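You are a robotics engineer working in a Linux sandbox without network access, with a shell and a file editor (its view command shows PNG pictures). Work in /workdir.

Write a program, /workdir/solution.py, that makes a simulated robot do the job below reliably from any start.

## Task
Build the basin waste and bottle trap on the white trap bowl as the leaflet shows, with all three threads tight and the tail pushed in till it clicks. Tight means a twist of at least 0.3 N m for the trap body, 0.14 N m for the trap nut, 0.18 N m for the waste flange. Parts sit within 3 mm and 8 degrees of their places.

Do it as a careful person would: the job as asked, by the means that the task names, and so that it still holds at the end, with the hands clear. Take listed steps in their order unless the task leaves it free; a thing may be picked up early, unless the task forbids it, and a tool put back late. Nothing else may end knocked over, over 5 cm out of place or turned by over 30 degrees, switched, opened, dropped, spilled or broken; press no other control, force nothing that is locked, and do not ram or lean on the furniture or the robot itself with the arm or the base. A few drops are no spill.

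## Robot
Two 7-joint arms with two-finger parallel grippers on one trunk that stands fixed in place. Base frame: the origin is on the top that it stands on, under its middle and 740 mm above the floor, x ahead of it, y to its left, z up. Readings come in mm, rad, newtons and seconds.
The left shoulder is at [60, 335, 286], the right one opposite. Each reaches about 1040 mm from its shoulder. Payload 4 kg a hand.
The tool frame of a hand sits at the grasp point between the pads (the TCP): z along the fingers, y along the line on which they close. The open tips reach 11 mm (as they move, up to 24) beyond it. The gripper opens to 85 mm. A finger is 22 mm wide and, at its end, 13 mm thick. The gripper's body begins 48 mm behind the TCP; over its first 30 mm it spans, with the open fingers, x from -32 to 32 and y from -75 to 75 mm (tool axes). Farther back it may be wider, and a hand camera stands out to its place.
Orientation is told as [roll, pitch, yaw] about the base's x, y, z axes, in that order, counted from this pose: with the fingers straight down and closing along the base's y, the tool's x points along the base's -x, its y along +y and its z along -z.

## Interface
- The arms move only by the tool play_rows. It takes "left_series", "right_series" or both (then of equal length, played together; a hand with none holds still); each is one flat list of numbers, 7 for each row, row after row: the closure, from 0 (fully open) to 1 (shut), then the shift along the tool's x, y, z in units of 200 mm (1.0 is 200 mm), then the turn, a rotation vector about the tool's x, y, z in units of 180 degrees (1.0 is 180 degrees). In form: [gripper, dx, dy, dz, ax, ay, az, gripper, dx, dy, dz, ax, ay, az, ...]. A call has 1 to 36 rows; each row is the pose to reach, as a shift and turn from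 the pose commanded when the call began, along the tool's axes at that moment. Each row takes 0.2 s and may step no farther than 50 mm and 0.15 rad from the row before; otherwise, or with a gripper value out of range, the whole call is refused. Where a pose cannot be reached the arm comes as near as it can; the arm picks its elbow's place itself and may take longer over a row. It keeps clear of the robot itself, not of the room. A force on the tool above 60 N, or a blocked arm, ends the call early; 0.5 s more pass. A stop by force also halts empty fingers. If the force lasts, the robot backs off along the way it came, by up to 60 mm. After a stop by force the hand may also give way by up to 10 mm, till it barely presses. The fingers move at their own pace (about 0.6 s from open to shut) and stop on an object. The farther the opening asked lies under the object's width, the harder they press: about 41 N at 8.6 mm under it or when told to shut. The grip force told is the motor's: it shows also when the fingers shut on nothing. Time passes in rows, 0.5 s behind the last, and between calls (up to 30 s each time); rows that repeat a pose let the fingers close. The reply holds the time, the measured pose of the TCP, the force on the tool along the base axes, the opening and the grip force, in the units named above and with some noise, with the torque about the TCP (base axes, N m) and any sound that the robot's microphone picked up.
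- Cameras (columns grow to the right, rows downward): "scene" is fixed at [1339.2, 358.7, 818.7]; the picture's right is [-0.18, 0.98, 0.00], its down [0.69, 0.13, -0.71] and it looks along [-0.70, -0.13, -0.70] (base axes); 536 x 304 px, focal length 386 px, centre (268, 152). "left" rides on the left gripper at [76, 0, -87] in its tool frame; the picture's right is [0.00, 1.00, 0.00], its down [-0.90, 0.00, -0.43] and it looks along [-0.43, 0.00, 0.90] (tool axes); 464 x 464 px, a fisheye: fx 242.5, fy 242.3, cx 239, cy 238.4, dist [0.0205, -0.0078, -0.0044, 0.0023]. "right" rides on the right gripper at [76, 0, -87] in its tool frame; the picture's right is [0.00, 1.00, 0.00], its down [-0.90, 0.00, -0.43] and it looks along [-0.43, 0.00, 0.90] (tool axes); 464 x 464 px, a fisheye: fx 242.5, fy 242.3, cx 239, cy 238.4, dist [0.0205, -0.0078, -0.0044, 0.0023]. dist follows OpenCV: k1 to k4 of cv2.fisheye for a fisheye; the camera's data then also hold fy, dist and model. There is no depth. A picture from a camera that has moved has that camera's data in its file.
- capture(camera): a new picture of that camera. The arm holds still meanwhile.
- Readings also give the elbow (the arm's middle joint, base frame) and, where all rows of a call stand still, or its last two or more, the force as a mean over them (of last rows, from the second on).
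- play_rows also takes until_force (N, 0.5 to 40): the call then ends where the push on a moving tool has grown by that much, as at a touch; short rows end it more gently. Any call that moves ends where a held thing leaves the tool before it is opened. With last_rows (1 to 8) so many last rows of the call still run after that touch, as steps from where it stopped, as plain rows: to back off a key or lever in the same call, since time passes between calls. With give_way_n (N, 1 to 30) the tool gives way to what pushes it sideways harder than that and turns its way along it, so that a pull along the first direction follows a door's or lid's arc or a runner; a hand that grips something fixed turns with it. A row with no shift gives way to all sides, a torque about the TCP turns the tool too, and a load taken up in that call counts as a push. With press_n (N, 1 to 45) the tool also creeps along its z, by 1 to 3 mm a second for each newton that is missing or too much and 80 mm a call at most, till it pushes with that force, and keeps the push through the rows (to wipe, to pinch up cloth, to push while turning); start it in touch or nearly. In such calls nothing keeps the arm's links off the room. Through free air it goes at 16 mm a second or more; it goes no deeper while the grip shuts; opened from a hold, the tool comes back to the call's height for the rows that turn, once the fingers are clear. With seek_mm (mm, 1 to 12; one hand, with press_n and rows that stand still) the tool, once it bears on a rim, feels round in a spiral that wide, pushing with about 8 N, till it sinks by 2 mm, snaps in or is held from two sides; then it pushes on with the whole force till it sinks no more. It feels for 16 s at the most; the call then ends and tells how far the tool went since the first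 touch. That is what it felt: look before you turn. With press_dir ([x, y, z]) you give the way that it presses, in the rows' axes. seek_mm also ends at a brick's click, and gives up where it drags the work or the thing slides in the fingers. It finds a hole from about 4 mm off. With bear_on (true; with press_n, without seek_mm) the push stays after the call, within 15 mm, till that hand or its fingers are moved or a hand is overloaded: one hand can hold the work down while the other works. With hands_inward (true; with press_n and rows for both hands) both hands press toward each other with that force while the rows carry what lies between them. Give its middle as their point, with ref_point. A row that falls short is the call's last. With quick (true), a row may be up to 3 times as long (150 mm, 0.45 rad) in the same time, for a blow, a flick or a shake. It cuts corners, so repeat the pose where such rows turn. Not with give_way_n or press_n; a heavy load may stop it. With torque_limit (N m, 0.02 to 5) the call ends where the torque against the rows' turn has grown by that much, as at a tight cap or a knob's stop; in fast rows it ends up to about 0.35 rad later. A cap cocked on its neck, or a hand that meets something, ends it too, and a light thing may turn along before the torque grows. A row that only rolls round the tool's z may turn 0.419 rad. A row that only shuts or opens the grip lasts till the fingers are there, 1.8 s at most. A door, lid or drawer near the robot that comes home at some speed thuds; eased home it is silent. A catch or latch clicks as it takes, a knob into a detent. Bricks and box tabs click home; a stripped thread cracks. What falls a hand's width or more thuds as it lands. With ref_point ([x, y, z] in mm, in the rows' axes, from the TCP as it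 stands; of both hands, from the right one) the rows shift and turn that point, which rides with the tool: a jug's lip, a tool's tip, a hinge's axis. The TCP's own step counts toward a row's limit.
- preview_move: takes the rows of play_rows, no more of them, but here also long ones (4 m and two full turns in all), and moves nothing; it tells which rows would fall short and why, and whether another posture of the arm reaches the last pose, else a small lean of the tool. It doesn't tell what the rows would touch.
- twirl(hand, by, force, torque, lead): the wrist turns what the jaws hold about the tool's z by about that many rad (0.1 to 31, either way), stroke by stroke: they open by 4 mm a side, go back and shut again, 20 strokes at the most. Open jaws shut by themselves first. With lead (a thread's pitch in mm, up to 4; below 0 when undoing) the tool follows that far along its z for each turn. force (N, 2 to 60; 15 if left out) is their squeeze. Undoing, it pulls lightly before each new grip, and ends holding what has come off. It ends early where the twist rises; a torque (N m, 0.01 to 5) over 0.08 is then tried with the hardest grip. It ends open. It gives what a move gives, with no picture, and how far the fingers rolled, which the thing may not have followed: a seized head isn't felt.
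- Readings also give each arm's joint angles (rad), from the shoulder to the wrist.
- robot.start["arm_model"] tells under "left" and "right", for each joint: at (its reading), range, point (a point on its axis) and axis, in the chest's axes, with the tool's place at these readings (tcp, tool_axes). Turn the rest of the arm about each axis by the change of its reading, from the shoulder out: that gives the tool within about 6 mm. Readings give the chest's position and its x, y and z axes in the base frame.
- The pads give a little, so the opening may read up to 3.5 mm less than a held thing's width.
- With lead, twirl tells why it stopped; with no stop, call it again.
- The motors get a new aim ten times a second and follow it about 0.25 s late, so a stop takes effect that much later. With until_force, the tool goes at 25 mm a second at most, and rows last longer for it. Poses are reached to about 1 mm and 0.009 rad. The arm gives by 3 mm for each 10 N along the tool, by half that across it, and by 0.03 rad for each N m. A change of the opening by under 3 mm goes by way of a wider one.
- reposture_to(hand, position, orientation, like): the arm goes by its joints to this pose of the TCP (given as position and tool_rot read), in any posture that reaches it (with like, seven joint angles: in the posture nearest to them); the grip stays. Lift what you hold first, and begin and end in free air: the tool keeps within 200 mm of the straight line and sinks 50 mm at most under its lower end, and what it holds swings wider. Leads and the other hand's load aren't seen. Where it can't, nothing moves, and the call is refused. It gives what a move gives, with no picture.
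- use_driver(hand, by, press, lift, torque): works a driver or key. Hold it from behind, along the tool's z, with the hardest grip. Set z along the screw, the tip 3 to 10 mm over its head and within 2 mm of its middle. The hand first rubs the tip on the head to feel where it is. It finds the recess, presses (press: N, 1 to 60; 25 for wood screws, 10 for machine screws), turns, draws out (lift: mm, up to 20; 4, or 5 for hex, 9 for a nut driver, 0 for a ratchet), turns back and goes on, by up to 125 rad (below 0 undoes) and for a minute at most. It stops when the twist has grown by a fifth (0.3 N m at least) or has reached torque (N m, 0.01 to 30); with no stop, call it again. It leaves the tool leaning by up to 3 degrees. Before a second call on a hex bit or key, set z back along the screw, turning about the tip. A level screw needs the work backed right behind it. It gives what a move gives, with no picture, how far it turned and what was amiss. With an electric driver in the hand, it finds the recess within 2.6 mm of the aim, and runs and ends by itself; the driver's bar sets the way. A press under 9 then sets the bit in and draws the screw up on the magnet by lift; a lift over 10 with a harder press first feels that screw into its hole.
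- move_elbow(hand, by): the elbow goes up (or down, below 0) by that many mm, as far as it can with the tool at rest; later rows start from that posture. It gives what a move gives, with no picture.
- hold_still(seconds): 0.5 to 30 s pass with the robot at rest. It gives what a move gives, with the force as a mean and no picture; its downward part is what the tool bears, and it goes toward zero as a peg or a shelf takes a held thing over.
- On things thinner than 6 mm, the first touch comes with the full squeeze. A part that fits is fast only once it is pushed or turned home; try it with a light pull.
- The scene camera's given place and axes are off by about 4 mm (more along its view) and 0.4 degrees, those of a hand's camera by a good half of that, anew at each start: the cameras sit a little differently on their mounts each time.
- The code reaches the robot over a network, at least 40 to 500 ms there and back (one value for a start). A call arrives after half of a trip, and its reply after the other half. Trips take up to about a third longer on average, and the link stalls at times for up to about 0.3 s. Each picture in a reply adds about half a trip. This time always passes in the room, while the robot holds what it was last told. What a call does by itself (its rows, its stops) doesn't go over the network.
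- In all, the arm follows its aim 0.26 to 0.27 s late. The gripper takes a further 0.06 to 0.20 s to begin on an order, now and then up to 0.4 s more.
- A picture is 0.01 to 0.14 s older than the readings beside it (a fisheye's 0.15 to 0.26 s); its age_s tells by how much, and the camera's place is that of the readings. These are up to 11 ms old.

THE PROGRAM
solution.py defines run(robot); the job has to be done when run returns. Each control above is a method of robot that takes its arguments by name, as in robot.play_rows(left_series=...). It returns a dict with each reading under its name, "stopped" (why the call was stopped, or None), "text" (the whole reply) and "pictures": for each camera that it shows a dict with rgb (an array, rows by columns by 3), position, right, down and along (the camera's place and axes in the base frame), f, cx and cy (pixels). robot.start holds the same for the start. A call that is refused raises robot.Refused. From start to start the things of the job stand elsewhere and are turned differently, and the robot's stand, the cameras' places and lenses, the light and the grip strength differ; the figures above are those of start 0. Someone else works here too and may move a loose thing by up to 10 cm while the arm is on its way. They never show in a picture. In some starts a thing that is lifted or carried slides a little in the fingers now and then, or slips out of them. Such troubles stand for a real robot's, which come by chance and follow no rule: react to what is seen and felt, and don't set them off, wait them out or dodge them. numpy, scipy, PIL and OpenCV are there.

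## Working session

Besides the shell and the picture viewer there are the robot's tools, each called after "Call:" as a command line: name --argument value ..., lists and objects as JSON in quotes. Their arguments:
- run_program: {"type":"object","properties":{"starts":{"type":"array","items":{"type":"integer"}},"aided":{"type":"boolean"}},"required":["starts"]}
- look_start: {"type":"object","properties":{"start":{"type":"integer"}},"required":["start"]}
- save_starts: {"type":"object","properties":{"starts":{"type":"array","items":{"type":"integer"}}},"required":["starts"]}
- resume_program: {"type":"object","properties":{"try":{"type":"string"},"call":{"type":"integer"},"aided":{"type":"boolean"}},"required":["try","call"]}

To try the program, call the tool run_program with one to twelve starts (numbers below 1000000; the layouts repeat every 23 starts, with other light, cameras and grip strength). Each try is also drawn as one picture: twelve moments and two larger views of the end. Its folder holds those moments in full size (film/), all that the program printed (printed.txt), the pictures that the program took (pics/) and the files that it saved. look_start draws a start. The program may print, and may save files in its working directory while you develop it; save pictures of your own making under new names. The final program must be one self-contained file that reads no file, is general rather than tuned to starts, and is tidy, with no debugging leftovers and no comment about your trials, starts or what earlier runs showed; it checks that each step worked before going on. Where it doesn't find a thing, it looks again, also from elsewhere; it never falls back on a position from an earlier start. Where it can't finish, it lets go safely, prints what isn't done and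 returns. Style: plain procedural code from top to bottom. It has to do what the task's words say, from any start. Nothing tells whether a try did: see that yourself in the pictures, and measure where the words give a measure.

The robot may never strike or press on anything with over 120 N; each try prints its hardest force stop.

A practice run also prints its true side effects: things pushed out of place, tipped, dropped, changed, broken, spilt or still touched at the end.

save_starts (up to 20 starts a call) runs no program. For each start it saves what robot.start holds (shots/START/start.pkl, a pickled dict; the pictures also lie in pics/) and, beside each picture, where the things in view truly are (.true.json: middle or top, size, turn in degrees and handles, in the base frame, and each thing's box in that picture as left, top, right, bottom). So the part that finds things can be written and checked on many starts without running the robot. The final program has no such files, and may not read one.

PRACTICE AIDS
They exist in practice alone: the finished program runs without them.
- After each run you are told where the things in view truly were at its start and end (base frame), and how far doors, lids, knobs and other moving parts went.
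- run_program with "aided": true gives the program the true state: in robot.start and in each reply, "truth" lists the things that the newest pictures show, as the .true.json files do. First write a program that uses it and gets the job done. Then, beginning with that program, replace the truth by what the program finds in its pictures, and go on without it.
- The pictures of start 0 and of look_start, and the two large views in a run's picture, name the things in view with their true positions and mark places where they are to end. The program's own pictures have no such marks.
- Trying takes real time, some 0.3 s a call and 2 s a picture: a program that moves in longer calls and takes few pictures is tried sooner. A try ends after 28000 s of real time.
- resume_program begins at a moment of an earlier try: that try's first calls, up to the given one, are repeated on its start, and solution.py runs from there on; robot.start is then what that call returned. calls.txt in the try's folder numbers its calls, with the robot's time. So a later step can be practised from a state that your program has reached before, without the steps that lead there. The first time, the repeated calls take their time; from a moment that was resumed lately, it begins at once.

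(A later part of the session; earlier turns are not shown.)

Call:
run_program --starts '[71,72,73,74,75,76,77,78,79,80,81,82]' --aided true

```text
start 71: the program ran to its end; ended at 1155 s after 566 calls; force stops 0; side effects: none; picture: runs/022_start71/film.png
truly, at the start (base frame, mm): trap bowl middle [878.0, 479.0, 30.0], turned -62.0 degrees; bowl seal middle [520.0, 216.0, 26.0], turned 45.0 degrees; dip tube middle [408.0, 316.0, 69.0], turned 45.0 degrees; compression washer middle [352.0, 336.0, 13.0], turned 179.0 degrees; basin gasket middle [639.0, 335.0, 27.0], turned 45.0 degrees; hair basket middle [611.0, 218.0, 21.0], turned -137.0 degrees; waste cover middle [724.0, 453.0, 13.0], turned 20.0 degrees; trap body middle [478.0, 386.0, 53.0], turned 45.0 degrees; trap nut middle [415.0, 213.0, 11.0], turned 88.0 degrees; waste tail middle [576.0, 484.0, 64.0], turned 45.0 degrees; waste flange middle [540.0, 337.0, 26.0], turned 45.0 degrees; trap leaflet middle [480.0, 648.0, 133.0], turned 48.0 degrees; trap kit board middle [550.0, 356.0, 16.0], turned 45.0 degrees
truly, at the end (base frame, mm): trap bowl middle [407.0, 32.0, 30.0], turned -116.0 degrees; bowl seal middle [407.0, 32.0, 48.0], turned 94.0 degrees; basin gasket middle [406.0, 32.0, 177.0], turned -56.0 degrees; waste cover middle [407.0, 32.0, 206.0], turned -114.0 degrees; trap body middle [415.0, 39.0, 89.0], turned 43.0 degrees; trap nut middle [407.0, 32.0, 128.0], turned 114.0 degrees; waste tail middle [407.0, 32.0, 138.0], turned -41.0 degrees; waste flange middle [407.0, 32.0, 177.0], turned 45.0 degrees; clip pack middle [281.0, 16.0, 9.0], turned 49.0 degrees; olive pack middle [203.0, 94.0, 9.0], turned 49.0 degrees; trap kit board middle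 [550.0, 356.0, 16.0], turned 45.0 degrees; trap leaflet middle [480.0, 648.0, 133.0], turned 48.0 degrees
The trap is built.

start 72: the program ran to its end; ended at 1172 s after 564 calls; force stops 0; side effects: none; picture: runs/022_start72/film.png
truly, at the start (base frame, mm): trap bowl middle [703.0, 592.0, 30.0], turned -128.0 degrees; bowl seal middle [520.0, 216.0, 26.0], turned 45.0 degrees; dip tube middle [408.0, 316.0, 69.0], turned 45.0 degrees; compression washer middle [762.0, 496.0, 5.0], turned -143.0 degrees; basin gasket middle [639.0, 335.0, 27.0], turned 45.0 degrees; hair basket middle [804.0, 575.0, 21.0], turned 123.0 degrees; waste cover middle [622.0, 551.0, 13.0], turned 97.0 degrees; trap body middle [459.0, 152.0, 39.0], turned -29.0 degrees; trap nut middle [693.0, 252.0, 11.0], turned -46.0 degrees; waste tail middle [576.0, 484.0, 64.0], turned 45.0 degrees; waste flange middle [346.0, 342.0, 10.0], turned 37.0 degrees; trap leaflet middle [477.0, 681.0, 133.0], turned 53.0 degrees; trap kit board middle [550.0, 356.0, 16.0], turned 45.0 degrees
truly, at the end (base frame, mm): trap bowl middle [410.0, 31.0, 30.0], turned -161.0 degrees; bowl seal middle [410.0, 31.0, 48.0], turned 124.0 degrees; basin gasket middle [410.0, 31.0, 177.0], turned -41.0 degrees; hair basket middle [410.0, 31.0, 187.0], turned 98.0 degrees; waste cover middle [410.0, 31.0, 206.0], turned 12.0 degrees; trap body middle [419.0, 26.0, 89.0], turned -31.0 degrees; trap nut middle [410.0, 31.0, 128.0], turned -34.0 degrees; waste tail middle [410.0, 31.0, 138.0], turned -41.0 degrees; waste flange middle [410.0, 31.0, 177.0], turned 108.0 degrees; clip pack middle [281.0, 16.0, 9.0], turned 49.0 degrees; olive pack middle [203.0, 94.0, 9.0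], turned 49.0 degrees; trap kit board middle [550.0, 356.0, 16.0], turned 45.0 degrees; trap leaflet middle [477.0, 681.0, 133.0], turned 53.0 degrees
The trap is built.

start 73: the program ran to its end; ended at 1163 s after 538 calls; force stops 0; side effects: none; picture: runs/022_start73/film.png
truly, at the start (base frame, mm): trap bowl middle [836.0, 551.0, 30.0], turned 178.0 degrees; bowl seal middle [520.0, 216.0, 26.0], turned 45.0 degrees; dip tube middle [408.0, 316.0, 69.0], turned 45.0 degrees; compression washer middle [610.0, 191.0, 5.0], turned -28.0 degrees; basin gasket middle [639.0, 335.0, 27.0], turned 45.0 degrees; hair basket middle [684.0, 278.0, 21.0], turned 101.0 degrees; waste cover middle [726.0, 368.0, 27.0], turned -91.0 degrees; trap body middle [499.0, 390.0, 53.0], turned -115.0 degrees; trap nut middle [574.0, 281.0, 25.0], turned 89.0 degrees; waste tail middle [576.0, 484.0, 64.0], turned 45.0 degrees; waste flange middle [389.0, 240.0, 9.0], turned -151.0 degrees; trap leaflet middle [542.0, 686.0, 133.0], turned 46.0 degrees; trap kit board middle [550.0, 356.0, 16.0], turned 45.0 degrees
truly, at the end (base frame, mm): trap bowl middle [408.0, 31.0, 30.0], turned 123.0 degrees; bowl seal middle [408.0, 31.0, 48.0], turned 111.0 degrees; basin gasket middle [407.0, 32.0, 177.0], turned -39.0 degrees; hair basket middle [408.0, 31.0, 187.0], turned 16.0 degrees; waste cover middle [408.0, 31.0, 206.0], turned -132.0 degrees; trap body middle [402.0, 22.0, 89.0], turned -120.0 degrees; trap nut middle [408.0, 31.0, 128.0], turned 92.0 degrees; waste tail middle [408.0, 31.0, 138.0], turned -39.0 degrees; waste flange middle [408.0, 31.0, 177.0], turned -139.0 degrees; clip pack middle [281.0, 16.0, 9.0], turned 49.0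 degrees; olive pack middle [203.0, 94.0, 9.0], turned 49.0 degrees; trap kit board middle [550.0, 356.0, 16.0], turned 45.0 degrees; trap leaflet middle [542.0, 686.0, 133.0], turned 46.0 degrees
The trap is built.

start 74: the program ran to its end; ended at 491 s after 218 calls; force stops 0; side effects: none; picture: runs/022_start74/film.png
truly, at the start (base frame, mm): trap bowl middle [774.0, 480.0, 30.0], turned 151.0 degrees; bowl seal middle [520.0, 216.0, 26.0], turned 45.0 degrees; dip tube middle [408.0, 316.0, 69.0], turned 45.0 degrees; compression washer middle [493.0, 462.0, 19.0], turned 22.0 degrees; basin gasket middle [639.0, 335.0, 27.0], turned 45.0 degrees; hair basket middle [741.0, 304.0, 21.0], turned -67.0 degrees; waste cover middle [438.0, 395.0, 27.0], turned 47.0 degrees; trap body middle [470.0, 154.0, 39.0], turned 118.0 degrees; trap nut middle [345.0, 293.0, 18.0], turned -145.0 degrees; waste tail middle [576.0, 484.0, 64.0], turned 45.0 degrees; waste flange middle [489.0, 296.0, 23.0], turned 15.0 degrees; trap leaflet middle [421.0, 609.0, 133.0], turned 42.0 degrees; trap kit board middle [550.0, 356.0, 16.0], turned 45.0 degrees
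truly, at the end (base frame, mm): trap bowl middle [394.0, -20.0, 30.0], turned 91.0 degrees; bowl seal middle [520.0, 216.0, 26.0], turned 45.0 degrees; dip tube middle [408.0, 316.0, 69.0], turned 45.0 degrees; compression washer middle [493.0, 462.0, 19.0], turned 22.0 degrees; basin gasket middle [639.0, 335.0, 27.0], turned 45.0 degrees; hair basket middle [741.0, 304.0, 21.0], turned -67.0 degrees; waste cover middle [438.0, 395.0, 27.0], turned 47.0 degrees; trap body middle [470.0, 154.0, 39.0], turned 118.0 degrees; trap nut middle [345.0, 293.0, 18.0], turned -145.0 degrees; waste tail middle [576.0, 484.0, 64.0], turned 45.0 degrees; waste flange middle [489.0, 296.0, 23.0], turned 15.0 degrees; clip pack middle [281.0, 16.0, 9.0], turned 49.0 degrees; trap kit board middle [550.0, 356.0, 16.0], turned 45.0 degrees; olive pack middle [203.0, 94.0, 9.0], turned 49.0 degrees; trap leaflet middle [421.0, 609.0, 133.0], turned 42.0 degrees
Not done, still to be fitted: bowl, seal, tube, body, washer, nut, tail, gasket, flange, basket, cover

start 75: the program ran to its end; ended at 1022 s after 499 calls; force stops 0; side effects: none; picture: runs/022_start75/film.png
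truly, at the start (base frame, mm): trap bowl middle [690.0, 254.0, 30.0], turned -146.0 degrees; bowl seal middle [520.0, 216.0, 26.0], turned 45.0 degrees; dip tube middle [408.0, 316.0, 69.0], turned 45.0 degrees; compression washer middle [506.0, 428.0, 19.0], turned -142.0 degrees; basin gasket middle [639.0, 335.0, 27.0], turned 45.0 degrees; hair basket middle [789.0, 392.0, 21.0], turned 65.0 degrees; waste cover middle [497.0, 345.0, 27.0], turned 119.0 degrees; trap body middle [687.0, 521.0, 39.0], turned 41.0 degrees; trap nut middle [541.0, 122.0, 11.0], turned -108.0 degrees; waste tail middle [576.0, 484.0, 64.0], turned 45.0 degrees; waste flange middle [399.0, 187.0, 9.0], turned 92.0 degrees; trap leaflet middle [413.0, 552.0, 133.0], turned 43.0 degrees; trap kit board middle [550.0, 356.0, 16.0], turned 45.0 degrees
truly, at the end (base frame, mm): trap bowl middle [408.0, 33.0, 30.0], turned -142.0 degrees; bowl seal middle [407.0, 33.0, 48.0], turned 96.0 degrees; basin gasket middle [407.0, 32.0, 177.0], turned -40.0 degrees; hair basket middle [408.0, 33.0, 187.0], turned 55.0 degrees; waste cover middle [408.0, 32.0, 206.0], turned 34.0 degrees; trap body middle [416.0, 40.0, 89.0], turned 40.0 degrees; trap nut middle [408.0, 33.0, 128.0], turned -94.0 degrees; waste tail middle [408.0, 33.0, 138.0], turned -40.0 degrees; waste flange middle [408.0, 33.0, 177.0], turned 88.0 degrees; clip pack middle [281.0, 16.0, 9.0], turned 49.0 degrees; olive pack middle [203.0, 94.0, 9.0], turned 49.0 degrees; trap kit board middle [550.0, 356.0, 16.0], turned 45.0 degrees; trap leaflet middle [413.0, 552.0, 133.0], turned 43.0 degrees
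The trap is built.

start 76: the program ran to its end; ended at 1180 s after 577 calls; force stops 0; side effects: none; picture: runs/022_start76/film.png
truly, at the start (base frame, mm): trap bowl middle [805.0, 610.0, 30.0], turned -43.0 degrees; bowl seal middle [517.0, 227.0, 26.0], turned 44.0 degrees; dip tube middle [408.0, 330.0, 69.0], turned 44.0 degrees; compression washer middle [680.0, 504.0, 5.0], turned -126.0 degrees; basin gasket middle [639.0, 343.0, 27.0], turned 44.0 degrees; hair basket middle [755.0, 446.0, 21.0], turned -46.0 degrees; waste cover middle [717.0, 308.0, 13.0], turned 148.0 degrees; trap body middle [479.0, 398.0, 53.0], turned 44.0 degrees; trap nut middle [369.0, 247.0, 11.0], turned 71.0 degrees; waste tail middle [579.0, 495.0, 64.0], turned 44.0 degrees; waste flange middle [552.0, 159.0, 9.0], turned -41.0 degrees; trap leaflet middle [488.0, 651.0, 133.0], turned 44.0 degrees; trap kit board middle [550.0, 366.0, 16.0], turned 44.0 degrees
truly, at the end (base frame, mm): trap bowl middle [411.0, 31.0, 30.0], turned -99.0 degrees; bowl seal middle [411.0, 31.0, 48.0], turned 94.0 degrees; basin gasket middle [411.0, 31.0, 177.0], turned -30.0 degrees; hair basket middle [411.0, 31.0, 187.0], turned -130.0 degrees; waste cover middle [411.0, 31.0, 206.0], turned 63.0 degrees; trap body middle [419.0, 39.0, 89.0], turned 44.0 degrees; trap nut middle [411.0, 31.0, 128.0], turned 84.0 degrees; waste tail middle [411.0, 31.0, 138.0], turned -41.0 degrees; waste flange middle [411.0, 31.0, 177.0], turned 66.0 degrees; clip pack middle [281.0, 16.0, 9.0], turned 49.0 degrees; olive pack middle [203.0, 94.0, 9.0], turned 49.0 degrees; trap kit board middle [550.0, 366.0, 16.0], turned 44.0 degrees; trap leaflet middle [488.0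, 651.0, 133.0], turned 44.0 degrees
The trap is built.

start 77: the program ran to its end; ended at 1304 s after 673 calls; force stops 0; side effects: none; picture: runs/022_start77/film.png
truly, at the start (base frame, mm): trap bowl middle [658.0, 573.0, 30.0], turned -135.0 degrees; bowl seal middle [520.0, 216.0, 26.0], turned 45.0 degrees; dip tube middle [408.0, 316.0, 69.0], turned 45.0 degrees; compression washer middle [422.0, 384.0, 19.0], turned -142.0 degrees; basin gasket middle [639.0, 335.0, 27.0], turned 45.0 degrees; hair basket middle [798.0, 461.0, 21.0], turned -98.0 degrees; waste cover middle [501.0, 451.0, 27.0], turned -52.0 degrees; trap body middle [542.0, 113.0, 39.0], turned -40.0 degrees; trap nut middle [355.0, 255.0, 11.0], turned -6.0 degrees; waste tail middle [576.0, 484.0, 64.0], turned 45.0 degrees; waste flange middle [767.0, 331.0, 9.0], turned 97.0 degrees; trap leaflet middle [465.0, 654.0, 133.0], turned 45.0 degrees; trap kit board middle [550.0, 356.0, 16.0], turned 45.0 degrees
truly, at the end (base frame, mm): trap bowl middle [418.0, 42.0, 30.0], turned 81.0 degrees; bowl seal middle [418.0, 42.0, 48.0], turned 96.0 degrees; basin gasket middle [418.0, 42.0, 177.0], turned -39.0 degrees; hair basket middle [419.0, 41.0, 187.0], turned -123.0 degrees; waste cover middle [419.0, 41.0, 206.0], turned -137.0 degrees; trap body middle [426.0, 34.0, 89.0], turned -45.0 degrees; trap nut middle [418.0, 42.0, 128.0], turned 5.0 degrees; waste tail middle [418.0, 42.0, 138.0], turned -39.0 degrees; waste flange middle [418.0, 42.0, 177.0], turned 95.0 degrees; clip pack middle [281.0, 16.0, 9.0], turned 49.0 degrees; olive pack middle [203.0, 94.0, 9.0], turned 49.0 degrees; trap kit board middle [550.0, 356.0, 16.0], turned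 45.0 degrees; trap leaflet middle [465.0, 654.0, 133.0], turned 45.0 degrees
The trap is built.

start 78: the program ran to its end; ended at 1295 s after 540 calls; force stops 0; side effects: none; picture: runs/022_start78/film.png
truly, at the start (base frame, mm): trap bowl middle [767.0, 472.0, 30.0], turned -172.0 degrees; bowl seal middle [520.0, 216.0, 26.0], turned 45.0 degrees; dip tube middle [408.0, 316.0, 69.0], turned 45.0 degrees; compression washer middle [328.0, 317.0, 5.0], turned -4.0 degrees; basin gasket middle [639.0, 335.0, 27.0], turned 45.0 degrees; hair basket middle [427.0, 201.0, 21.0], turned -180.0 degrees; waste cover middle [755.0, 337.0, 13.0], turned 74.0 degrees; trap body middle [507.0, 428.0, 53.0], turned -77.0 degrees; trap nut middle [596.0, 168.0, 11.0], turned -105.0 degrees; waste tail middle [576.0, 484.0, 64.0], turned 45.0 degrees; waste flange middle [706.0, 597.0, 9.0], turned 19.0 degrees; trap leaflet middle [505.0, 734.0, 133.0], turned 42.0 degrees; trap kit board middle [550.0, 356.0, 16.0], turned 45.0 degrees
truly, at the end (base frame, mm): trap bowl middle [407.0, 30.0, 30.0], turned 177.0 degrees; bowl seal middle [407.0, 31.0, 48.0], turned 94.0 degrees; basin gasket middle [406.0, 30.0, 177.0], turned -40.0 degrees; hair basket middle [406.0, 31.0, 187.0], turned 94.0 degrees; waste cover middle [406.0, 30.0, 206.0], turned -11.0 degrees; trap body middle [409.0, 19.0, 89.0], turned -80.0 degrees; trap nut middle [407.0, 30.0, 128.0], turned -94.0 degrees; waste tail middle [407.0, 30.0, 138.0], turned -40.0 degrees; waste flange middle [407.0, 30.0, 177.0], turned -14.0 degrees; clip pack middle [281.0, 16.0, 9.0], turned 49.0 degrees; olive pack middle [203.0, 94.0, 9.0], turned 49.0 degrees; trap kit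 board middle [550.0, 356.0, 16.0], turned 45.0 degrees
The trap is built.

start 79: the program ran to its end; ended at 1303 s after 627 calls; force stops 0; side effects: none; picture: runs/022_start79/film.png
truly, at the start (base frame, mm): trap bowl middle [706.0, 272.0, 30.0], turned -155.0 degrees; bowl seal middle [520.0, 216.0, 26.0], turned 45.0 degrees; dip tube middle [408.0, 316.0, 69.0], turned 45.0 degrees; compression washer middle [701.0, 483.0, 5.0], turned -127.0 degrees; basin gasket middle [639.0, 335.0, 27.0], turned 45.0 degrees; hair basket middle [685.0, 564.0, 21.0], turned 15.0 degrees; waste cover middle [336.0, 269.0, 13.0], turned 93.0 degrees; trap body middle [518.0, 404.0, 53.0], turned 167.0 degrees; trap nut middle [349.0, 375.0, 11.0], turned -104.0 degrees; waste tail middle [576.0, 484.0, 64.0], turned 45.0 degrees; waste flange middle [743.0, 407.0, 18.0], turned -40.0 degrees; trap leaflet middle [485.0, 634.0, 133.0], turned 44.0 degrees; trap kit board middle [550.0, 356.0, 16.0], turned 45.0 degrees
truly, at the end (base frame, mm): trap bowl middle [408.0, 32.0, 30.0], turned -150.0 degrees; bowl seal middle [408.0, 32.0, 48.0], turned 97.0 degrees; basin gasket middle [408.0, 31.0, 177.0], turned -39.0 degrees; hair basket middle [409.0, 31.0, 187.0], turned -70.0 degrees; waste cover middle [336.0, 269.0, 13.0], turned 93.0 degrees; trap body middle [398.0, 35.0, 89.0], turned 164.0 degrees; trap nut middle [408.0, 32.0, 128.0], turned 44.0 degrees; waste tail middle [408.0, 32.0, 138.0], turned -39.0 degrees; waste flange middle [408.0, 32.0, 177.0], turned 10.0 degrees; clip pack middle [281.0, 16.0, 9.0], turned 49.0 degrees; olive pack middle [203.0, 94.0, 9.0], turned 49.0 degrees; trap kit board middle [550.0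, 356.0, 16.0], turned 45.0 degrees; trap leaflet middle [485.0, 634.0, 133.0], turned 44.0 degrees
Not done, still to be fitted: basket, cover

start 80: the program ran to its end; ended at 1264 s after 528 calls; force stops 0; side effects: none; picture: runs/022_start80/film.png
truly, at the start (base frame, mm): trap bowl middle [821.0, 517.0, 30.0], turned -154.0 degrees; bowl seal middle [514.0, 207.0, 26.0], turned 44.0 degrees; dip tube middle [403.0, 309.0, 69.0], turned 44.0 degrees; compression washer middle [460.0, 136.0, 5.0], turned -116.0 degrees; basin gasket middle [634.0, 324.0, 27.0], turned 44.0 degrees; hair basket middle [782.0, 388.0, 21.0], turned -159.0 degrees; waste cover middle [638.0, 581.0, 13.0], turned -94.0 degrees; trap body middle [474.0, 378.0, 53.0], turned 44.0 degrees; trap nut middle [707.0, 441.0, 19.0], turned -4.0 degrees; waste tail middle [574.0, 475.0, 64.0], turned 44.0 degrees; waste flange middle [542.0, 290.0, 24.0], turned -125.0 degrees; trap leaflet middle [501.0, 711.0, 133.0], turned 49.0 degrees; trap kit board middle [545.0, 346.0, 16.0], turned 44.0 degrees
truly, at the end (base frame, mm): trap bowl middle [399.0, 20.0, 30.0], turned 179.0 degrees; bowl seal middle [399.0, 20.0, 48.0], turned 94.0 degrees; basin gasket middle [399.0, 20.0, 177.0], turned -43.0 degrees; hair basket middle [400.0, 20.0, 187.0], turned -170.0 degrees; waste cover middle [400.0, 19.0, 206.0], turned 135.0 degrees; trap body middle [407.0, 27.0, 89.0], turned 42.0 degrees; trap nut middle [399.0, 20.0, 128.0], turned 134.0 degrees; waste tail middle [399.0, 20.0, 138.0], turned -42.0 degrees; waste flange middle [399.0, 20.0, 177.0], turned -125.0 degrees; clip pack middle [281.0, 16.0, 9.0], turned 49.0 degrees; olive pack middle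 [203.0, 94.0, 9.0], turned 49.0 degrees; trap kit board middle [545.0, 346.0, 16.0], turned 44.0 degrees
The trap is built.

start 81: the program ran to its end; ended at 1143 s after 558 calls; force stops 0; side effects: none; picture: runs/022_start81/film.png
truly, at the start (base frame, mm): trap bowl middle [708.0, 600.0, 30.0], turned -130.0 degrees; bowl seal middle [520.0, 216.0, 26.0], turned 45.0 degrees; dip tube middle [408.0, 316.0, 69.0], turned 45.0 degrees; compression washer middle [664.0, 507.0, 5.0], turned 92.0 degrees; basin gasket middle [639.0, 335.0, 27.0], turned 45.0 degrees; hair basket middle [736.0, 425.0, 21.0], turned 163.0 degrees; waste cover middle [818.0, 572.0, 13.0], turned 146.0 degrees; trap body middle [478.0, 386.0, 53.0], turned 45.0 degrees; trap nut middle [360.0, 269.0, 11.0], turned 163.0 degrees; waste tail middle [576.0, 484.0, 64.0], turned 45.0 degrees; waste flange middle [618.0, 180.0, 9.0], turned 59.0 degrees; trap leaflet middle [542.0, 687.0, 133.0], turned 45.0 degrees; trap kit board middle [550.0, 356.0, 16.0], turned 45.0 degrees
truly, at the end (base frame, mm): trap bowl middle [409.0, 31.0, 30.0], turned -130.0 degrees; bowl seal middle [409.0, 32.0, 48.0], turned 96.0 degrees; basin gasket middle [409.0, 32.0, 177.0], turned -40.0 degrees; waste cover middle [409.0, 31.0, 206.0], turned 115.0 degrees; trap body middle [417.0, 39.0, 89.0], turned 43.0 degrees; trap nut middle [409.0, 31.0, 128.0], turned -169.0 degrees; waste tail middle [409.0, 31.0, 138.0], turned -40.0 degrees; waste flange middle [409.0, 31.0, 177.0], turned 54.0 degrees; clip pack middle [281.0, 16.0, 9.0], turned 49.0 degrees; olive pack middle [203.0, 94.0, 9.0], turned 49.0 degrees; trap kit board middle [550.0, 356.0, 16.0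], turned 45.0 degrees; trap leaflet middle [542.0, 687.0, 133.0], turned 45.0 degrees
The trap is built.

start 82: the program ran to its end; ended at 1090 s after 522 calls; force stops 0; side effects: none; picture: runs/022_start82/film.png
truly, at the start (base frame, mm): trap bowl middle [804.0, 672.0, 30.0], turned -102.0 degrees; bowl seal middle [520.0, 216.0, 26.0], turned 45.0 degrees; dip tube middle [408.0, 316.0, 69.0], turned 45.0 degrees; compression washer middle [699.0, 457.0, 13.0], turned 69.0 degrees; basin gasket middle [639.0, 335.0, 27.0], turned 45.0 degrees; hair basket middle [493.0, 142.0, 21.0], turned -27.0 degrees; waste cover middle [769.0, 328.0, 13.0], turned -39.0 degrees; trap body middle [488.0, 408.0, 53.0], turned -132.0 degrees; trap nut middle [364.0, 247.0, 11.0], turned -112.0 degrees; waste tail middle [576.0, 484.0, 64.0], turned 45.0 degrees; waste flange middle [640.0, 219.0, 9.0], turned -76.0 degrees; trap leaflet middle [415.0, 603.0, 133.0], turned 43.0 degrees; trap kit board middle [550.0, 356.0, 16.0], turned 45.0 degrees
truly, at the end (base frame, mm): trap bowl middle [411.0, 32.0, 30.0], turned -175.0 degrees; bowl seal middle [411.0, 32.0, 48.0], turned 96.0 degrees; basin gasket middle [412.0, 32.0, 177.0], turned -42.0 degrees; waste cover middle [412.0, 32.0, 206.0], turned -125.0 degrees; trap body middle [404.0, 25.0, 89.0], turned -135.0 degrees; trap nut middle [411.0, 32.0, 128.0], turned -100.0 degrees; waste tail middle [411.0, 32.0, 138.0], turned -41.0 degrees; waste flange middle [411.0, 32.0, 177.0], turned 7.0 degrees; clip pack middle [281.0, 16.0, 9.0], turned 49.0 degrees; olive pack middle [203.0, 94.0, 9.0], turned 49.0 degrees; trap kit board middle [550.0, 356.0, 16.0], turned 45.0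 degrees; trap leaflet middle [415.0, 603.0, 133.0], turned 43.0 degrees
The trap is built.
```

```bash
cd /workdir; python3 w/ev.py 022 600; cat w/lg.sh; N=45 W=170 w/lg.sh 022_start74 'add bowl' 'END'
```

```text
71 washer moved x+3.6 z+0.0 p-4; washer setdown; washer seek; gasket unconf; cover LOST@1086(+4s z208)
72 washer seek; washer notlow; washer seek; washer LOOSE
73 
74 bowl unconf
75 basket moved x-0.4 z+1.2 p-1
76 gasket seek; gasket notlow; gasket seek; gasket notlow; gasket seek; gasket notlow; gasket setdown
77 bowl unconf; bowl LOST@245(+3s z107); flange LOST@1012(+52s z59); basket moved x-0.1 z+1.3 p-1
78 flange LOST@954(+69s z58)
79 flange setdown; flange moved x-0.3 z-2.2 p+7; flange moved x+0.3 z+0.7 p-4; basket MISSING; basket unconf*2
80 nut setdown; flange moved x-0.2 z-0.1 p+3; basket moved x-0.9 z+2.4 p-1; cover unconf
81 washer seek; washer notlow; washer seek; washer LOOSE; gasket moved x+0.7 z-5.1 p+0; cover setdown
82 bowl moved x-3.8 z+7.2 p-1; washer unconf; flange moved x+1.5 z-1.0 p+4
#!/bin/bash
# lg.sh run from to : compact log
sed -n "/$2/,/$3/p" /workdir/runs/$1/log.txt | grep -v -e 'look v' -e '^ *[0-9.]* *pick ' -e 'reposture_to' -e '^ *[0-9.]* *insert ' -e '^ *[0-9.]* *set_down' | sed -e 's/  */ /g' -e "s/play_rows //" -e "s/stopped in //" -e "s/(left hand)//" | uniq -f1 | cut -c1-${W:-200} | head -${N:-40}
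 53.4 add bowl #32
 53.4 grasp bowl ('[773.7 480.4 44.9]', 'yaw 165 lean 5 w 56')
 97.0 confirm bowl True m 0.96/0.98 [774.3 480.0 0.0] TRUE [774 480] z[0.0, 60.0] T0
 97.0 grasp bowl ('[773.5 480.2 44.9]', 'yaw 165 lean 5 w 56')
 109.0 picked held [-2.8 0.3 44.7] pitch 4.5 w 55.8 world [772.6 480.3 29.7]
 109.0 landing ('[408.9 32.0 44.8]', 'lean 5')
 118.7 slid False held [-2.6 0.0 44.3] pitch 4.6 w 55.8 world [409.6 30.9 26.6] TRUE [410 31] z[26.0, 86.0] T0 m 0.97
 123.9 > {'until_force': 4} left [408.3, 32.0, 45.0] F [-0.8, 0.4, -0.1] Mz -0.01 0.02 w 55.8 j [0. 0.8] row 16 : touch #52
 127.8 hold_bowl #55
 140.8 confirm bowl True m 0.98/0.98 [408.7 31.0 0.0] TRUE [409 31] z[0.0, 60.0] T0
 157.4 confirm bowl False m 0.08/0.09 TRUE [394 -20] z[0.0, 60.0] T0
 162.5 bowl None TRUE [394 -20] z[0.0, 60.0] T0 right [466.6 -43.3 156.4] 85.3
 162.5 hunt bowl 0 #72
 177.7 search True cpu 1 mount [ 1.82 0.24 -1.55 -0.11 0.13 -0.42] bowl [394.4 -20.1 0.0]
 177.7 grasp bowl ('[394.4 -20.1 45.0]', 'yaw -150 lean 0 w 56')
 192.6 > {'until_force': 8} left [395.1, -21.1, 136.9] F [-0.2, -0.4, 1.2] Mz -0.01 0.01 w 70.3 j [ 0.6 -0.9] row 15 : touch (hand on the other arm) #88
 192.6 GO FAILED [394.4 -20.1 104.5] at [395.1 -21.1 136.9]
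 192.6 picked EMPTY
 192.6 hunt bowl 1 #88
 192.6 survey 0.0 #88
 229.7 search True cpu 36 mount [ 1.84 0.23 -1.61 -0.12 0.12 -0.42] bowl [394.1 -20.4 0.0] | seal [520.0 215.9 24.0] | tube [408.2 316.1 24.0] | body [475.5 144.2 0.0] | 
 229.7 surveyed True mount [ 1.88 0.25 -1.64 -0.11 0.11 -0.41]
 229.7 grasp bowl ('[394.1 -20.4 45.0]', 'yaw -150 lean 0 w 56')
 272.2 > {'until_force': 8} left [394.6, -20.8, 134.2] F [1.5, -0.4, 1.6] Mz -0.01 -0.03 w 70.8 j [ 0.5 -1. ] row 16 : touch (hand on the other arm) #123
 272.2 GO FAILED [394.1 -20.4 104.5] at [394.6 -20.8 134.2]
 272.2 picked EMPTY
 272.2 hunt bowl 2 #123
 288.2 search True cpu 1 mount [ 1.88 0.25 -1.64 -0.11 0.11 -0.41] bowl [394.2 -20.1 0.0]
 288.2 grasp bowl ('[394.2 -20.1 45.0]', 'yaw -150 lean 0 w 56')
 303.8 > {'until_force': 8} left [394.8, -20.5, 131.0] F [-0.3, -0.9, 3.2] Mz -0.02 -0.03 w 70.8 j [ 0.5 -1. ] row 17 : touch (hand on the other arm) #138
 303.8 GO FAILED [394.2 -20.1 104.5] at [394.8 -20.5 131.0]
 303.8 picked EMPTY
 303.8 hunt bowl 3 #138
 303.8 survey -0.4 #138
 343.2 search True cpu 43 mount [ 1.88 0.25 -1.68 -0.11 0.11 -0.42] bowl [394.2 -20.3 0.0] | seal [520.0 215.9 24.0] | tube [408.3 315.9 24.0] | body [475.5 144.1 0.0] | 
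 343.2 surveyed True mount [ 1.9 0.25 -1.7 -0.12 0.11 -0.42]
 343.2 grasp bowl ('[394.2 -20.3 45.0]', 'yaw -150 lean 0 w 56')
 385.8 > {'until_force': 8} left [395.1, -20.2, 127.6] F [0.7, -1.1, 2.7] Mz -0.06 -0.04 w 70.1 j [ 0.6 -1. ] row 16 : touch (hand on the other arm) #173
 385.8 GO FAILED [394.2 -20.3 104.5] at [395.1 -20.2 127.6]
 385.8 picked EMPTY
 385.8 hunt bowl 4 #173
 401.9 search True cpu 1 mount [ 1.9 0.25 -1.7 -0.12 0.11 -0.42] bowl [394.2 -20.2 0.0]
 401.9 grasp bowl ('[394.2 -20.2 45.0]', 'yaw -150 lean 0 w 56')
 416.9 > {'until_force': 8} left [395.6, -21.1, 124.3] F [-0.3, -0.1, 2.3] Mz 0.02 0.02 w 70.7 j [ 0.5 -1. ] row 17 : touch (hand on the other arm) #188
 416.9 GO FAILED [394.2 -20.2 104.5] at [395.6 -21.1 124.3]
```

```bash
cd /workdir; N=45 W=170 w/lg.sh 022_start79 'add basket' 'END'; grep -h " check " runs/022_*/log.txt | awk '{print $3, $4, $10, $13}' | sort | awk '{a[$1]=a[$1]" "$3"/"$4} END{for(k in a) print k,a[k]}'
```

```text
1021.8 add basket #455
1021.8 grasp basket ('[684.8 564.5 52.1]', 'yaw -105 lean 0 w 9')
1037.3 confirm basket True m 1.10/1.12 [684.6 564.5 -0.0] TRUE [685 564] z[0.0, 42.0] T0
1037.3 grasp basket ('[684.6 564.5 52.1]', 'yaw -105 lean 0 w 9')
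1050.3 picked held [0.0 0.2 52.4] pitch 0.0 w 8.6 world [684.3 565.1 30.2]
1057.8 slid False held [-0.3 -0.1 53.5] pitch -0.7 w 8.6 world [411.3 31.3 207.0] T0.9@155 TRUE [411 31] z[208.0, 250.0] T0 m 0.84
1068.3 lowered True held [-0.3 -0.1 53.5] pitch -0.7 w 8.6 world [408.9 31.3 164.8] 
1079.2 check basket MISSING flat m 0.50 alt m 0.33 [405.9 34.0 173.4] T20.7@-37 TRUE [409 31] z[166.0, 208.0] T0
1079.2 hunt basket 0 #493
1098.7 search False cpu 3 mount [ 2.88 1.77 -0.2 -0.44 0.2 -0.15] basket MISSING
1098.7 hunt basket 1 #503
1098.7 survey 0.0 #503
1140.4 search True cpu 5 mount [ 2.88 1.77 -0.2 -0.44 0.2 -0.15] basket [183.8 85.1 13.7] T83.5@46 | cover [336.8 269.4 -0.0]
1140.4 surveyed True mount [ 2.88 1.77 -0.2 -0.44 0.2 -0.15]
1140.4 grasp basket ('[216.2 119.1 29.7]', 'yaw 46 lean 45 w 9')
1160.4 confirm basket False m 0.34/0.20 TRUE [409 31] z[166.0, 208.0] T0
1160.4 picked EMPTY
1160.4 hunt basket 2 #540
1174.9 search False cpu 3 mount [ 2.88 1.77 -0.2 -0.44 0.2 -0.15] basket MISSING
1174.9 hunt basket 3 #549
1174.9 survey -0.4 #549
1216.9 search True cpu 6 mount [ 2.88 1.77 -0.2 -0.44 0.2 -0.15] basket [185.2 85.9 14.1] T82.6@46 | cover [336.9 269.3 -0.0]
1216.9 surveyed True mount [ 2.88 1.77 -0.2 -0.44 0.2 -0.15]
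1216.9 grasp basket ('[217.7 119.5 30.8]', 'yaw 46 lean 44 w 9')
1236.9 confirm basket False m 0.32/0.19 TRUE [409 31] z[166.0, 208.0] T0
1236.9 picked EMPTY
1236.9 hunt basket 4 #587
1251.8 search False cpu 2 mount [ 2.88 1.77 -0.2 -0.44 0.2 -0.15] basket MISSING
1251.8 hunt basket 5 #596
1251.8 survey 0.8 #596
1291.2 search True cpu 5 mount [ 2.88 1.77 -0.2 -0.44 0.2 -0.15] basket [184.9 85.9 12.6] T81.2@47 | cover [336.5 269.1 -0.0]
1291.2 surveyed True mount [ 2.88 1.77 -0.2 -0.44 0.2 -0.15]
1291.2 withdraw #624
1303.1 END ['bowl', 'seal', 'tube', 'body', 'washer', 'nut', 'tail', 'gasket', 'flange']
tail  1.01/0.22 1.03/1.06 1.06/0.21 1.07/0.24 1.09/0.23 1.09/0.24 1.10/0.25 1.12/0.21 1.15/0.22 1.17/0.24 1.17/0.25
flange  0.75/0.49 0.79/0.60 0.88/0.59 0.89/0.54 0.92/0.60 0.92/0.61 0.92/0.63 0.93/0.61 0.94/0.58 0.98/0.67 0.99/0.61
basket  0.33/173.4] 0.69/0.38 0.74/0.41 0.75/0.37 0.80/0.43 0.81/0.48 0.83/0.49 0.88/0.49 0.92/0.49 0.93/0.54 0.96/0.53
washer  m/m m/m 0.63/0.57 0.72/0.57 0.75/0.61 0.80/0.63 0.81/0.66 0.83/0.62 0.84/0.58 0.86/0.67 0.89/0.65 0.91/0.65 0.96/0.65
nut  0.93/0.77 0.95/0.56 0.96/0.65 0.97/0.56 0.97/0.56 0.98/0.57 0.98/0.82 0.99/0.64 1.01/0.59 1.01/0.80 1.05/0.58
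body  0.83/0.42 0.84/0.45 0.87/0.42 0.89/0.38 0.89/0.42 0.89/0.45 0.90/0.42 0.92/0.39 0.95/0.42 0.95/0.43 1.02/0.46
gasket  0.84/0.73 0.86/0.83 0.87/0.76 0.87/0.79 0.87/0.79 0.90/0.80 0.92/0.80 0.93/0.78 0.93/0.80 0.94/0.72 0.97/0.77
tube  0.76/0.39 0.79/0.40 0.80/0.41 0.82/0.44 0.84/0.38 0.84/0.43 0.85/0.42 0.85/0.46 0.87/0.47 0.87/0.49 0.93/0.50
seal  0.85/0.86 0.87/0.89 0.91/0.90 0.91/0.93 0.92/0.88 0.93/0.90 0.93/0.90 0.95/0.91 0.96/0.90 0.96/0.96 0.98/0.93
cover  0.87/0.53 0.89/0.67 0.93/0.58 0.94/0.48 0.94/0.62 0.94/0.68 0.96/0.64 0.99/0.53 0.99/0.64 1.02/0.62
```

```bash
cd /workdir; for s in 72 81 71; do echo == $s; N=30 W=175 w/lg.sh 022_start$s 'add washer' 'add nut' | grep -v grasp; done
```

```text
== 72
 452.9 add washer #219
 472.7 confirm washer True m 1.02/0.93 [761.7 495.7 0.0] TRUE [762 496] z[0.0, 9.0] T0
 485.9 picked held [0.3 0.4 24.0] pitch 4.7 w 38.2 world [762.4 494.2 30.7]
 493.1 slid False held [-0.3 0.1 22.2] pitch 6.0 w 38.2 world [407.6 29.9 151.5] T2.9@-68 TRUE [408 30] z[151.0, 162.0] T2 m 0.93
 499.5 > {'until_force': 5} left [408.3, 31.4, 152.1] F [-0.8, 0.0, 0.8] Mz -0.01 0.01 w 38.2 j [-0.1 -0.7] row 5 : touch #246
 517.5 > {'press_n': 10, 'seek_mm': 3} left [410.1, 29.9, 151.5] F [-1.5, 3.6, 8.9] Mz 0.07 -0.06 w 38.2 j [-0.2 -0.6] the left tool went since the first touch: [1.3, -1.3, -0
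 518.3 lowered False held [-0.3 0.1 22.2] pitch 6.0 w 38.2 world [411.7 28.8 129.4] 
 523.3 slid False held [-0.1 0.0 21.9] pitch 5.8 w 38.2 world [409.5 30.9 150.9] TRUE [410 31] z[150.0, 160.0] T1 m 0.98
 529.9 > {'until_force': 5} left [408.1, 32.3, 151.1] F [0.3, -0.1, 0.2] Mz 0.01 -0.01 w 38.2 j [-0.1 -0.6] row 5 : touch #260
 547.9 > {'press_n': 10, 'seek_mm': 3} left [408.6, 31.1, 151.0] F [0.0, 3.6, 7.6] Mz -0.08 0.12 w 38.2 j [-0.1 -0.7] the left tool went since the first touch: [0.2, -1.2, -0.
 548.7 lowered True held [-0.1 0.0 21.9] pitch 5.8 w 38.2 world [410.6 29.9 129.2] 
 559.4 check washer LOOSE [410.6 31.2 127.3] T8.9@-67 flat m 0.63 alt m 0.93 [410.6 31.2 127.3] T8.9@-67 TRUE [411 31] z[122.0, 140.0] T9
 573.4 confirm washer True m 0.93/0.93 [410.7 31.4 127.1] T8.9@-72 TRUE [411 31] z[122.0, 140.0] T9
 580.9 confirm washer True m 0.94/0.90 [410.7 31.5 127.2] T9.0@-72 TRUE [411 31] z[122.0, 140.0] T9
 596.6 picked held [-0.2 -0.4 26.8] pitch -0.2 w 38.4 world [411.2 30.2 155.4] T9.3@-69
 601.4 slid False held [-0.6 -0.0 27.1] pitch 0.4 w 38.4 world [408.8 29.4 150.2] T0.9@-59 TRUE [409 29] z[150.0, 160.0] T1 m 0.95
 608.1 > {'until_force': 5} left [411.6, 30.7, 152.5] F [-0.2, -0.1, -0.4] Mz 0.03 0.0 w 38.4 j [-0.1 -0.6] row 5 : touch #297
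 609.8 lowered True held [-0.6 -0.0 27.1] pitch 0.4 w 38.4 world [411.2 30.3 125.4] 
 620.4 check washer SEATED [410.6 30.3 125.0] flat m 0.86 alt m 0.67 [409.8 31.1 127.8] T10.3@-13 TRUE [411 30] z[125.0, 135.0] T1
 620.4 add nut #308
== 81
 422.9 add washer #206
 441.1 confirm washer True m 0.97/0.96 [664.2 506.8 0.0] TRUE [664 507] z[0.0, 9.0] T0
 452.9 picked held [-0.2 0.4 24.7] pitch 0.2 w 38.1 world [664.3 506.9 30.4]
 460.1 slid True held [-1.4 0.1 21.5] pitch 1.4 w 38.1 world [408.0 32.8 152.5] T0.9@-25 TRUE [409 33] z[153.0, 163.0] T1 m 0.93
 464.6 slid False held [-1.2 0.1 21.2] pitch 1.0 w 38.1 world [409.8 32.1 149.8] T0.9@133 TRUE [411 32] z[150.0, 161.0] T2 m 0.88
 468.6 > {'until_force': 5} left [410.0, 31.1, 150.6] F [0.0, 0.0, 0.8] Mz -0.01 0.04 w 38.1 j [-0. -0.6] row 5 : touch #235
 486.6 > {'press_n': 10, 'seek_mm': 3} left [407.6, 32.6, 150.8] F [1.3, -2.1, 8.6] Mz 0.04 -0.01 w 38.1 j [-0.1 -0.6] the left tool went since the first touch: [-2.5, 1.3, 0.
 487.4 lowered False held [-1.2 0.1 21.2] pitch 1.0 w 38.1 world [406.8 32.6 129.5] 
 492.1 slid False held [-1.3 -0.0 21.4] pitch 1.1 w 38.1 world [408.8 31.5 150.2] TRUE [410 31] z[150.0, 161.0] T2 m 0.91
 498.2 > {'until_force': 5} left [409.9, 30.8, 150.8] F [0.3, -0.5, 0.7] Mz 0.0 -0.02 w 38.1 j [-0. -0.6] row 5 : touch #249
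 516.2 > {'press_n': 10, 'seek_mm': 3} left [408.4, 32.1, 150.5] F [0.7, -2.8, 8.2] Mz -0.06 0.04 w 38.1 j [-0.1 -0.6] the left tool went since the first touch: [-1.8, 1.5, 0.
 517.0 lowered True held [-1.3 -0.0 21.4] pitch 1.1 w 38.1 world [407.6 32.3 129.1] 
 527.4 check washer LOOSE [408.6 31.0 126.9] T9.7@104 flat m 0.59 alt m 0.91 [408.6 31.0 126.9] T9.7@104 TRUE [408 32] z[123.0, 140.0] T10
 540.3 confirm washer True m 0.94/1.01 [408.4 30.8 127.1] T9.1@103 TRUE [408 32] z[123.0, 140.0] T10
 553.4 picked held [-0.1 0.5 25.0] pitch -0.1 w 38.0 world [407.7 33.9 156.1] T9.1@102
 558.2 slid False held [-0.2 0.2 25.6] pitch 0.6 w 38.0 world [408.8 31.5 150.0] T1.3@51 TRUE [409 32] z[150.0, 160.0] T1 m 0.89
 563.8 lowered True held [-0.2 0.2 25.6] pitch 0.6 w 38.0 world [409.2 31.5 125.6] 
 574.6 check washer SEATED [409.1 32.2 125.0] flat m 0.89 alt m 0.65 [408.7 31.5 125.4] T9.2@-136 TRUE [409 32] z[125.0, 134.0] T0
 574.6 add nut #290
== 71
 439.6 add washer #204
 457.3 confirm washer True m 0.95/0.96 [353.8 334.7 9.0] T27.8@149 TRUE [352 336] z[-4.0, 29.0] T29
 472.0 picked held [1.8 1.2 24.4] pitch -14.3 w 38.4 world [352.3 338.4 38.6] T27.5@148
 478.5 slid True held [5.4 0.3 24.4] pitch -18.8 w 38.4 world [411.5 31.5 149.2] T5.3@145 TRUE [412 32] z[147.0, 161.0] T6 m 0.82
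 478.5 landing ('[462.3 284.0 40.3]', 'lean 19')
 487.5 slid False held [5.3 0.3 24.5] pitch -18.8 w 38.4 world [464.8 284.6 40.3] TRUE [464 284] z[40.0, 50.0] T1 m 0.87
 491.8 > {'until_force': 4} left [461.7, 284.5, 40.1] F [0.3, 0.2, 0.6] Mz -0.02 0.01 w 38.4 j [0.3 1.5] row 16 : touch #233
 507.8 confirm washer True m 1.07/0.98 [463.6 284.4 14.0] TRUE [464 284] z[14.0, 23.0] T0
 518.1 picked held [-0.2 -0.1 24.6] pitch 0.1 w 39.1 world [464.7 285.6 45.2]
 523.0 slid False held [-0.3 -0.2 22.9] pitch 0.9 w 39.1 world [404.8 30.4 150.2] T4.1@-88 TRUE [405 30] z[149.0, 161.0] T4 m 0.92
 527.6 > {'until_force': 5} left [408.2, 32.1, 152.2] F [0.6, 0.3, 0.5] Mz 0.01 -0.04 w 39.1 j [ 0.3 -0.2] row 5 : touch #259
 545.5 > {'press_n': 10, 'seek_mm': 3} left [408.7, 36.3, 150.8] F [-0.1, -1.5, 6.1] Mz 0.0 0.02 w 39.1 j [ 0.3 -0.3] the left tool went since the first touch: [0.1, 4.3, -1.2
 546.3 lowered True held [-0.3 -0.2 22.9] pitch 0.9 w 39.1 world [408.7 34.8 127.9] 
 557.0 check washer SEATED [406.9 31.6 125.0] flat m 0.63 alt m 0.57 [407.5 32.1 129.2] T12.3@79 TRUE [408 34] z[122.0, 140.0] T11
 557.0 add nut #271
```

```bash
cd /workdir; N=40 W=175 w/lg.sh 022_start76 'add gasket' 'add flange' | grep -v grasp;  grep -h "lowered" runs/022_*/log.txt | awk '{print $3,$5,$6,$7,$9,$11,$15,$16}' | head -0; for s in 73 75 76 77 78 79 80 82; do N=30 W=175 w/lg.sh 022_start$s 'add washer' 'add nut' | grep -e slid -e lowered -e ' > '; done
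```

```text
 721.8 add gasket #340
 735.6 confirm gasket True m 0.98/0.87 [638.6 343.2 24.0] TRUE [639 343] z[24.0, 29.0] T0
 745.1 picked held [0.1 -1.1 21.1] pitch 0.2 w 54.0 world [638.0 343.8 53.1]
 750.9 slid True held [1.6 0.4 17.3] pitch -0.9 w 53.1 world [412.2 27.0 205.5] T7.6@87 TRUE [412 27] z[200.0, 215.0] T8 m 1.02
 755.7 slid False held [1.5 0.4 17.4] pitch -0.9 w 53.1 world [411.1 31.3 200.4] TRUE [411 32] z[199.0, 205.0] T0 m 1.01
 762.2 > {'until_force': 5} left [409.5, 29.8, 197.6] F [-0.4, 0.4, 1.4] Mz 0.01 -0.03 w 53.1 j [-0.4 -0.8] row 5 : touch #369
 780.2 > {'press_n': 10, 'seek_mm': 3} left [411.7, 29.3, 197.6] F [-3.8, 0.4, 9.5] Mz -0.02 0.01 w 53.1 j [-0.4 -0.8] the left tool went since the first touch: [2.0, -0.2, 0.
 781.0 lowered False held [1.5 0.4 17.4] pitch -0.9 w 53.1 world [413.3 30.6 180.3] 
 785.9 slid False held [1.5 0.4 17.3] pitch -2.0 w 53.1 world [412.1 30.3 201.4] T1.3@174 TRUE [412 31] z[200.0, 207.0] T1 m 0.99
 792.3 > {'until_force': 5} left [409.2, 29.1, 198.1] F [0.6, -0.1, 1.0] Mz -0.01 0.02 w 53.1 j [-0.4 -0.8] row 5 : touch #383
 810.3 > {'press_n': 10, 'seek_mm': 3} left [408.2, 27.8, 197.3] F [2.6, 0.7, 6.8] Mz 0.03 -0.02 w 53.1 j [-0.3 -0.8] the left tool went since the first touch: [-1.3, -0.7, -0
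 811.1 lowered False held [1.5 0.4 17.3] pitch -2.0 w 53.1 world [409.6 29.4 180.0] 
 816.0 slid True held [1.6 0.6 14.7] pitch -3.8 w 52.8 world [411.1 30.2 203.7] T6.4@96 TRUE [411 31] z[199.0, 212.0] T7 m 0.97
 820.5 slid False held [1.6 0.6 14.7] pitch -3.7 w 52.8 world [411.8 31.7 201.2] TRUE [411 32] z[200.0, 206.0] T0 m 0.94
 823.1 > {'until_force': 5} left [410.9, 27.9, 200.8] F [-0.5, -0.2, 1.3] Mz 0.0 0.02 w 52.8 j [-0.3 -0.8] row 5 : touch #398
 826.8 > {'until_force': 5} left [410.3, 28.4, 201.1] F [0.4, 0.4, 2.5] Mz 0.0 -0.02 w 52.8 j [-0.3 -0.8] row 3 : touch #402
 844.6 > {'press_n': 10, 'seek_mm': 3} left [410.2, 30.3, 200.6] F [-1.2, -1.9, 8.2] Mz -0.03 0.03 w 52.8 j [-0.3 -0.8] the left tool went since the first touch: [0.0, 1.5, -0
 845.4 lowered False held [1.6 0.6 14.7] pitch -3.7 w 52.8 world [411.2 32.9 186.0] 
 847.4 landing ('[448.7 269.9 35.8]', 'lean 2')
 855.6 slid False held [1.5 0.6 14.8] pitch -3.7 w 52.8 world [449.0 267.8 45.5] T11.5@95 TRUE [449 269] z[37.0, 57.0] T12 m 1.06
 859.9 > {'until_force': 4} left [449.6, 269.4, 35.5] F [-0.4, 0.7, 2.0] Mz -0.01 0.0 w 52.8 j [-0.2 -0.3] row 16 : touch #413
 873.7 confirm gasket True m 1.06/1.11 [451.0 267.3 14.0] TRUE [451 267] z[14.0, 19.0] T0
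 884.9 picked held [-1.7 0.2 20.3] pitch 0.0 w 53.6 world [451.4 268.9 44.0]
 890.6 slid False held [-1.1 0.1 19.0] pitch 0.3 w 53.6 world [412.1 29.9 202.4] T1.1@80 TRUE [412 30] z[201.0, 207.0] T1 m 1.00
 897.8 > {'until_force': 5} left [412.9, 30.1, 194.0] F [0.1, -0.5, 0.8] Mz 0.01 0.01 w 53.6 j [-0.3 -0.7] row 7 : touch #442
 899.4 lowered True held [-1.1 0.1 19.0] pitch 0.3 w 53.6 world [411.8 30.5 175.0] 
 909.5 check gasket SEATED [411.0 30.5 174.0] flat m 0.94 alt m 0.72 [411.3 30.8 176.9] T7.7@145 TRUE [411 31] z[174.0, 179.0] T0
 909.5 add flange #453
 533.8 slid False held [-1.0 0.2 23.4] pitch 1.1 w 38.9 world [405.3 34.8 153.1] T2.2@54 TRUE [406 35] z[152.0, 163.0] T2 m 0.92
 541.3 > {'until_force': 5} left [408.8, 30.7, 151.4] F [-0.3, 0.8, 0.4] Mz 0.02 -0.05 w 38.9 j [-0. -0.6] row 5 : touch #252
 543.1 lowered True held [-1.0 0.2 23.4] pitch 1.1 w 38.9 world [408.3 31.3 128.0] 
 459.4 slid False held [0.0 0.1 25.2] pitch 1.0 w 38.8 world [406.1 32.5 151.2] T1.3@-6 TRUE [407 32] z[151.0, 161.0] T0 m 0.86
 466.3 > {'until_force': 5} left [407.0, 32.6, 150.8] F [-0.6, 0.3, -0.1] Mz -0.02 0.01 w 38.8 j [-0.2 -0.6] row 5 : touch #232
 467.9 lowered True held [0.0 0.1 25.2] pitch 1.0 w 38.8 world [407.7 32.3 125.7] 
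 479.0 slid False held [0.4 -0.2 24.6] pitch 1.5 w 38.5 world [411.2 32.5 151.9] T2.0@-42 TRUE [412 32] z[152.0, 161.0] T1 m 0.94
 485.6 > {'until_force': 5} left [411.5, 31.8, 151.5] F [0.5, 0.2, 0.8] Mz 0.04 0.02 w 38.5 j [-0.2 -0.6] row 5 : touch #234
 487.2 lowered True held [0.4 -0.2 24.6] pitch 1.5 w 38.5 world [412.0 30.7 126.8] 
 695.3 slid False held [-0.9 0.1 25.7] pitch 1.1 w 38.8 world [417.8 41.3 151.5] T0.9@-5 TRUE [418 41] z[152.0, 161.0] T0 m 0.90
 703.2 lowered True held [-0.9 0.1 25.7] pitch 1.1 w 38.8 world [418.9 42.4 125.0] 
 569.3 slid False held [-0.4 -0.1 23.8] pitch 0.5 w 38.3 world [407.3 32.0 149.1] TRUE [407 32] z[149.0, 159.0] T1 m 0.90
 578.2 > {'until_force': 5} left [407.1, 30.2, 151.1] F [0.1, 0.2, 1.0] Mz 0.02 0.02 w 38.3 j [ 0.1 -0.5] row 5 : touch #234
 580.5 lowered True held [-0.4 -0.1 23.8] pitch 0.5 w 38.3 world [407.0 30.8 127.4] 
 498.9 slid False held [-1.2 0.1 24.0] pitch 1.2 w 38.1 world [408.6 32.1 149.7] T3.0@65 TRUE [409 32] z[150.0, 160.0] T2 m 0.89
 506.1 > {'until_force': 5} left [408.8, 29.6, 151.7] F [-0.1, 0.4, 1.6] Mz 0.01 0.04 w 38.1 j [-0.2 -0.7] row 5 : touch #231
 507.8 lowered True held [-1.2 0.1 24.0] pitch 1.2 w 38.1 world [408.3 30.8 127.7] 
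 536.8 slid False held [-1.2 0.1 25.9] pitch 0.8 w 38.7 world [398.3 20.0 148.8] T0.9@35 TRUE [399 20] z[149.0, 159.0] T0 m 0.89
 545.5 > {'until_force': 5} left [399.6, 19.0, 150.9] F [0.3, -0.2, 0.6] Mz 0.01 0.01 w 38.7 j [-0. -0.6] row 5 : touch #225
 547.7 lowered True held [-1.2 0.1 25.9] pitch 0.8 w 38.7 world [398.6 19.2 125.0] 
 526.3 slid False held [0.2 0.2 23.2] pitch 5.4 w 38.1 world [411.8 29.9 152.5] T1.2@-63 TRUE [412 30] z[152.0, 162.0] T1 m 0.90
 533.3 > {'until_force': 5} left [409.4, 33.8, 151.1] F [-0.2, 0.1, 1.4] Mz 0.01 -0.03 w 38.1 j [-0.1 -0.6] row 5 : touch #250
 534.9 lowered True held [0.2 0.2 23.2] pitch 5.4 w 38.1 world [410.7 32.5 128.2] 
```

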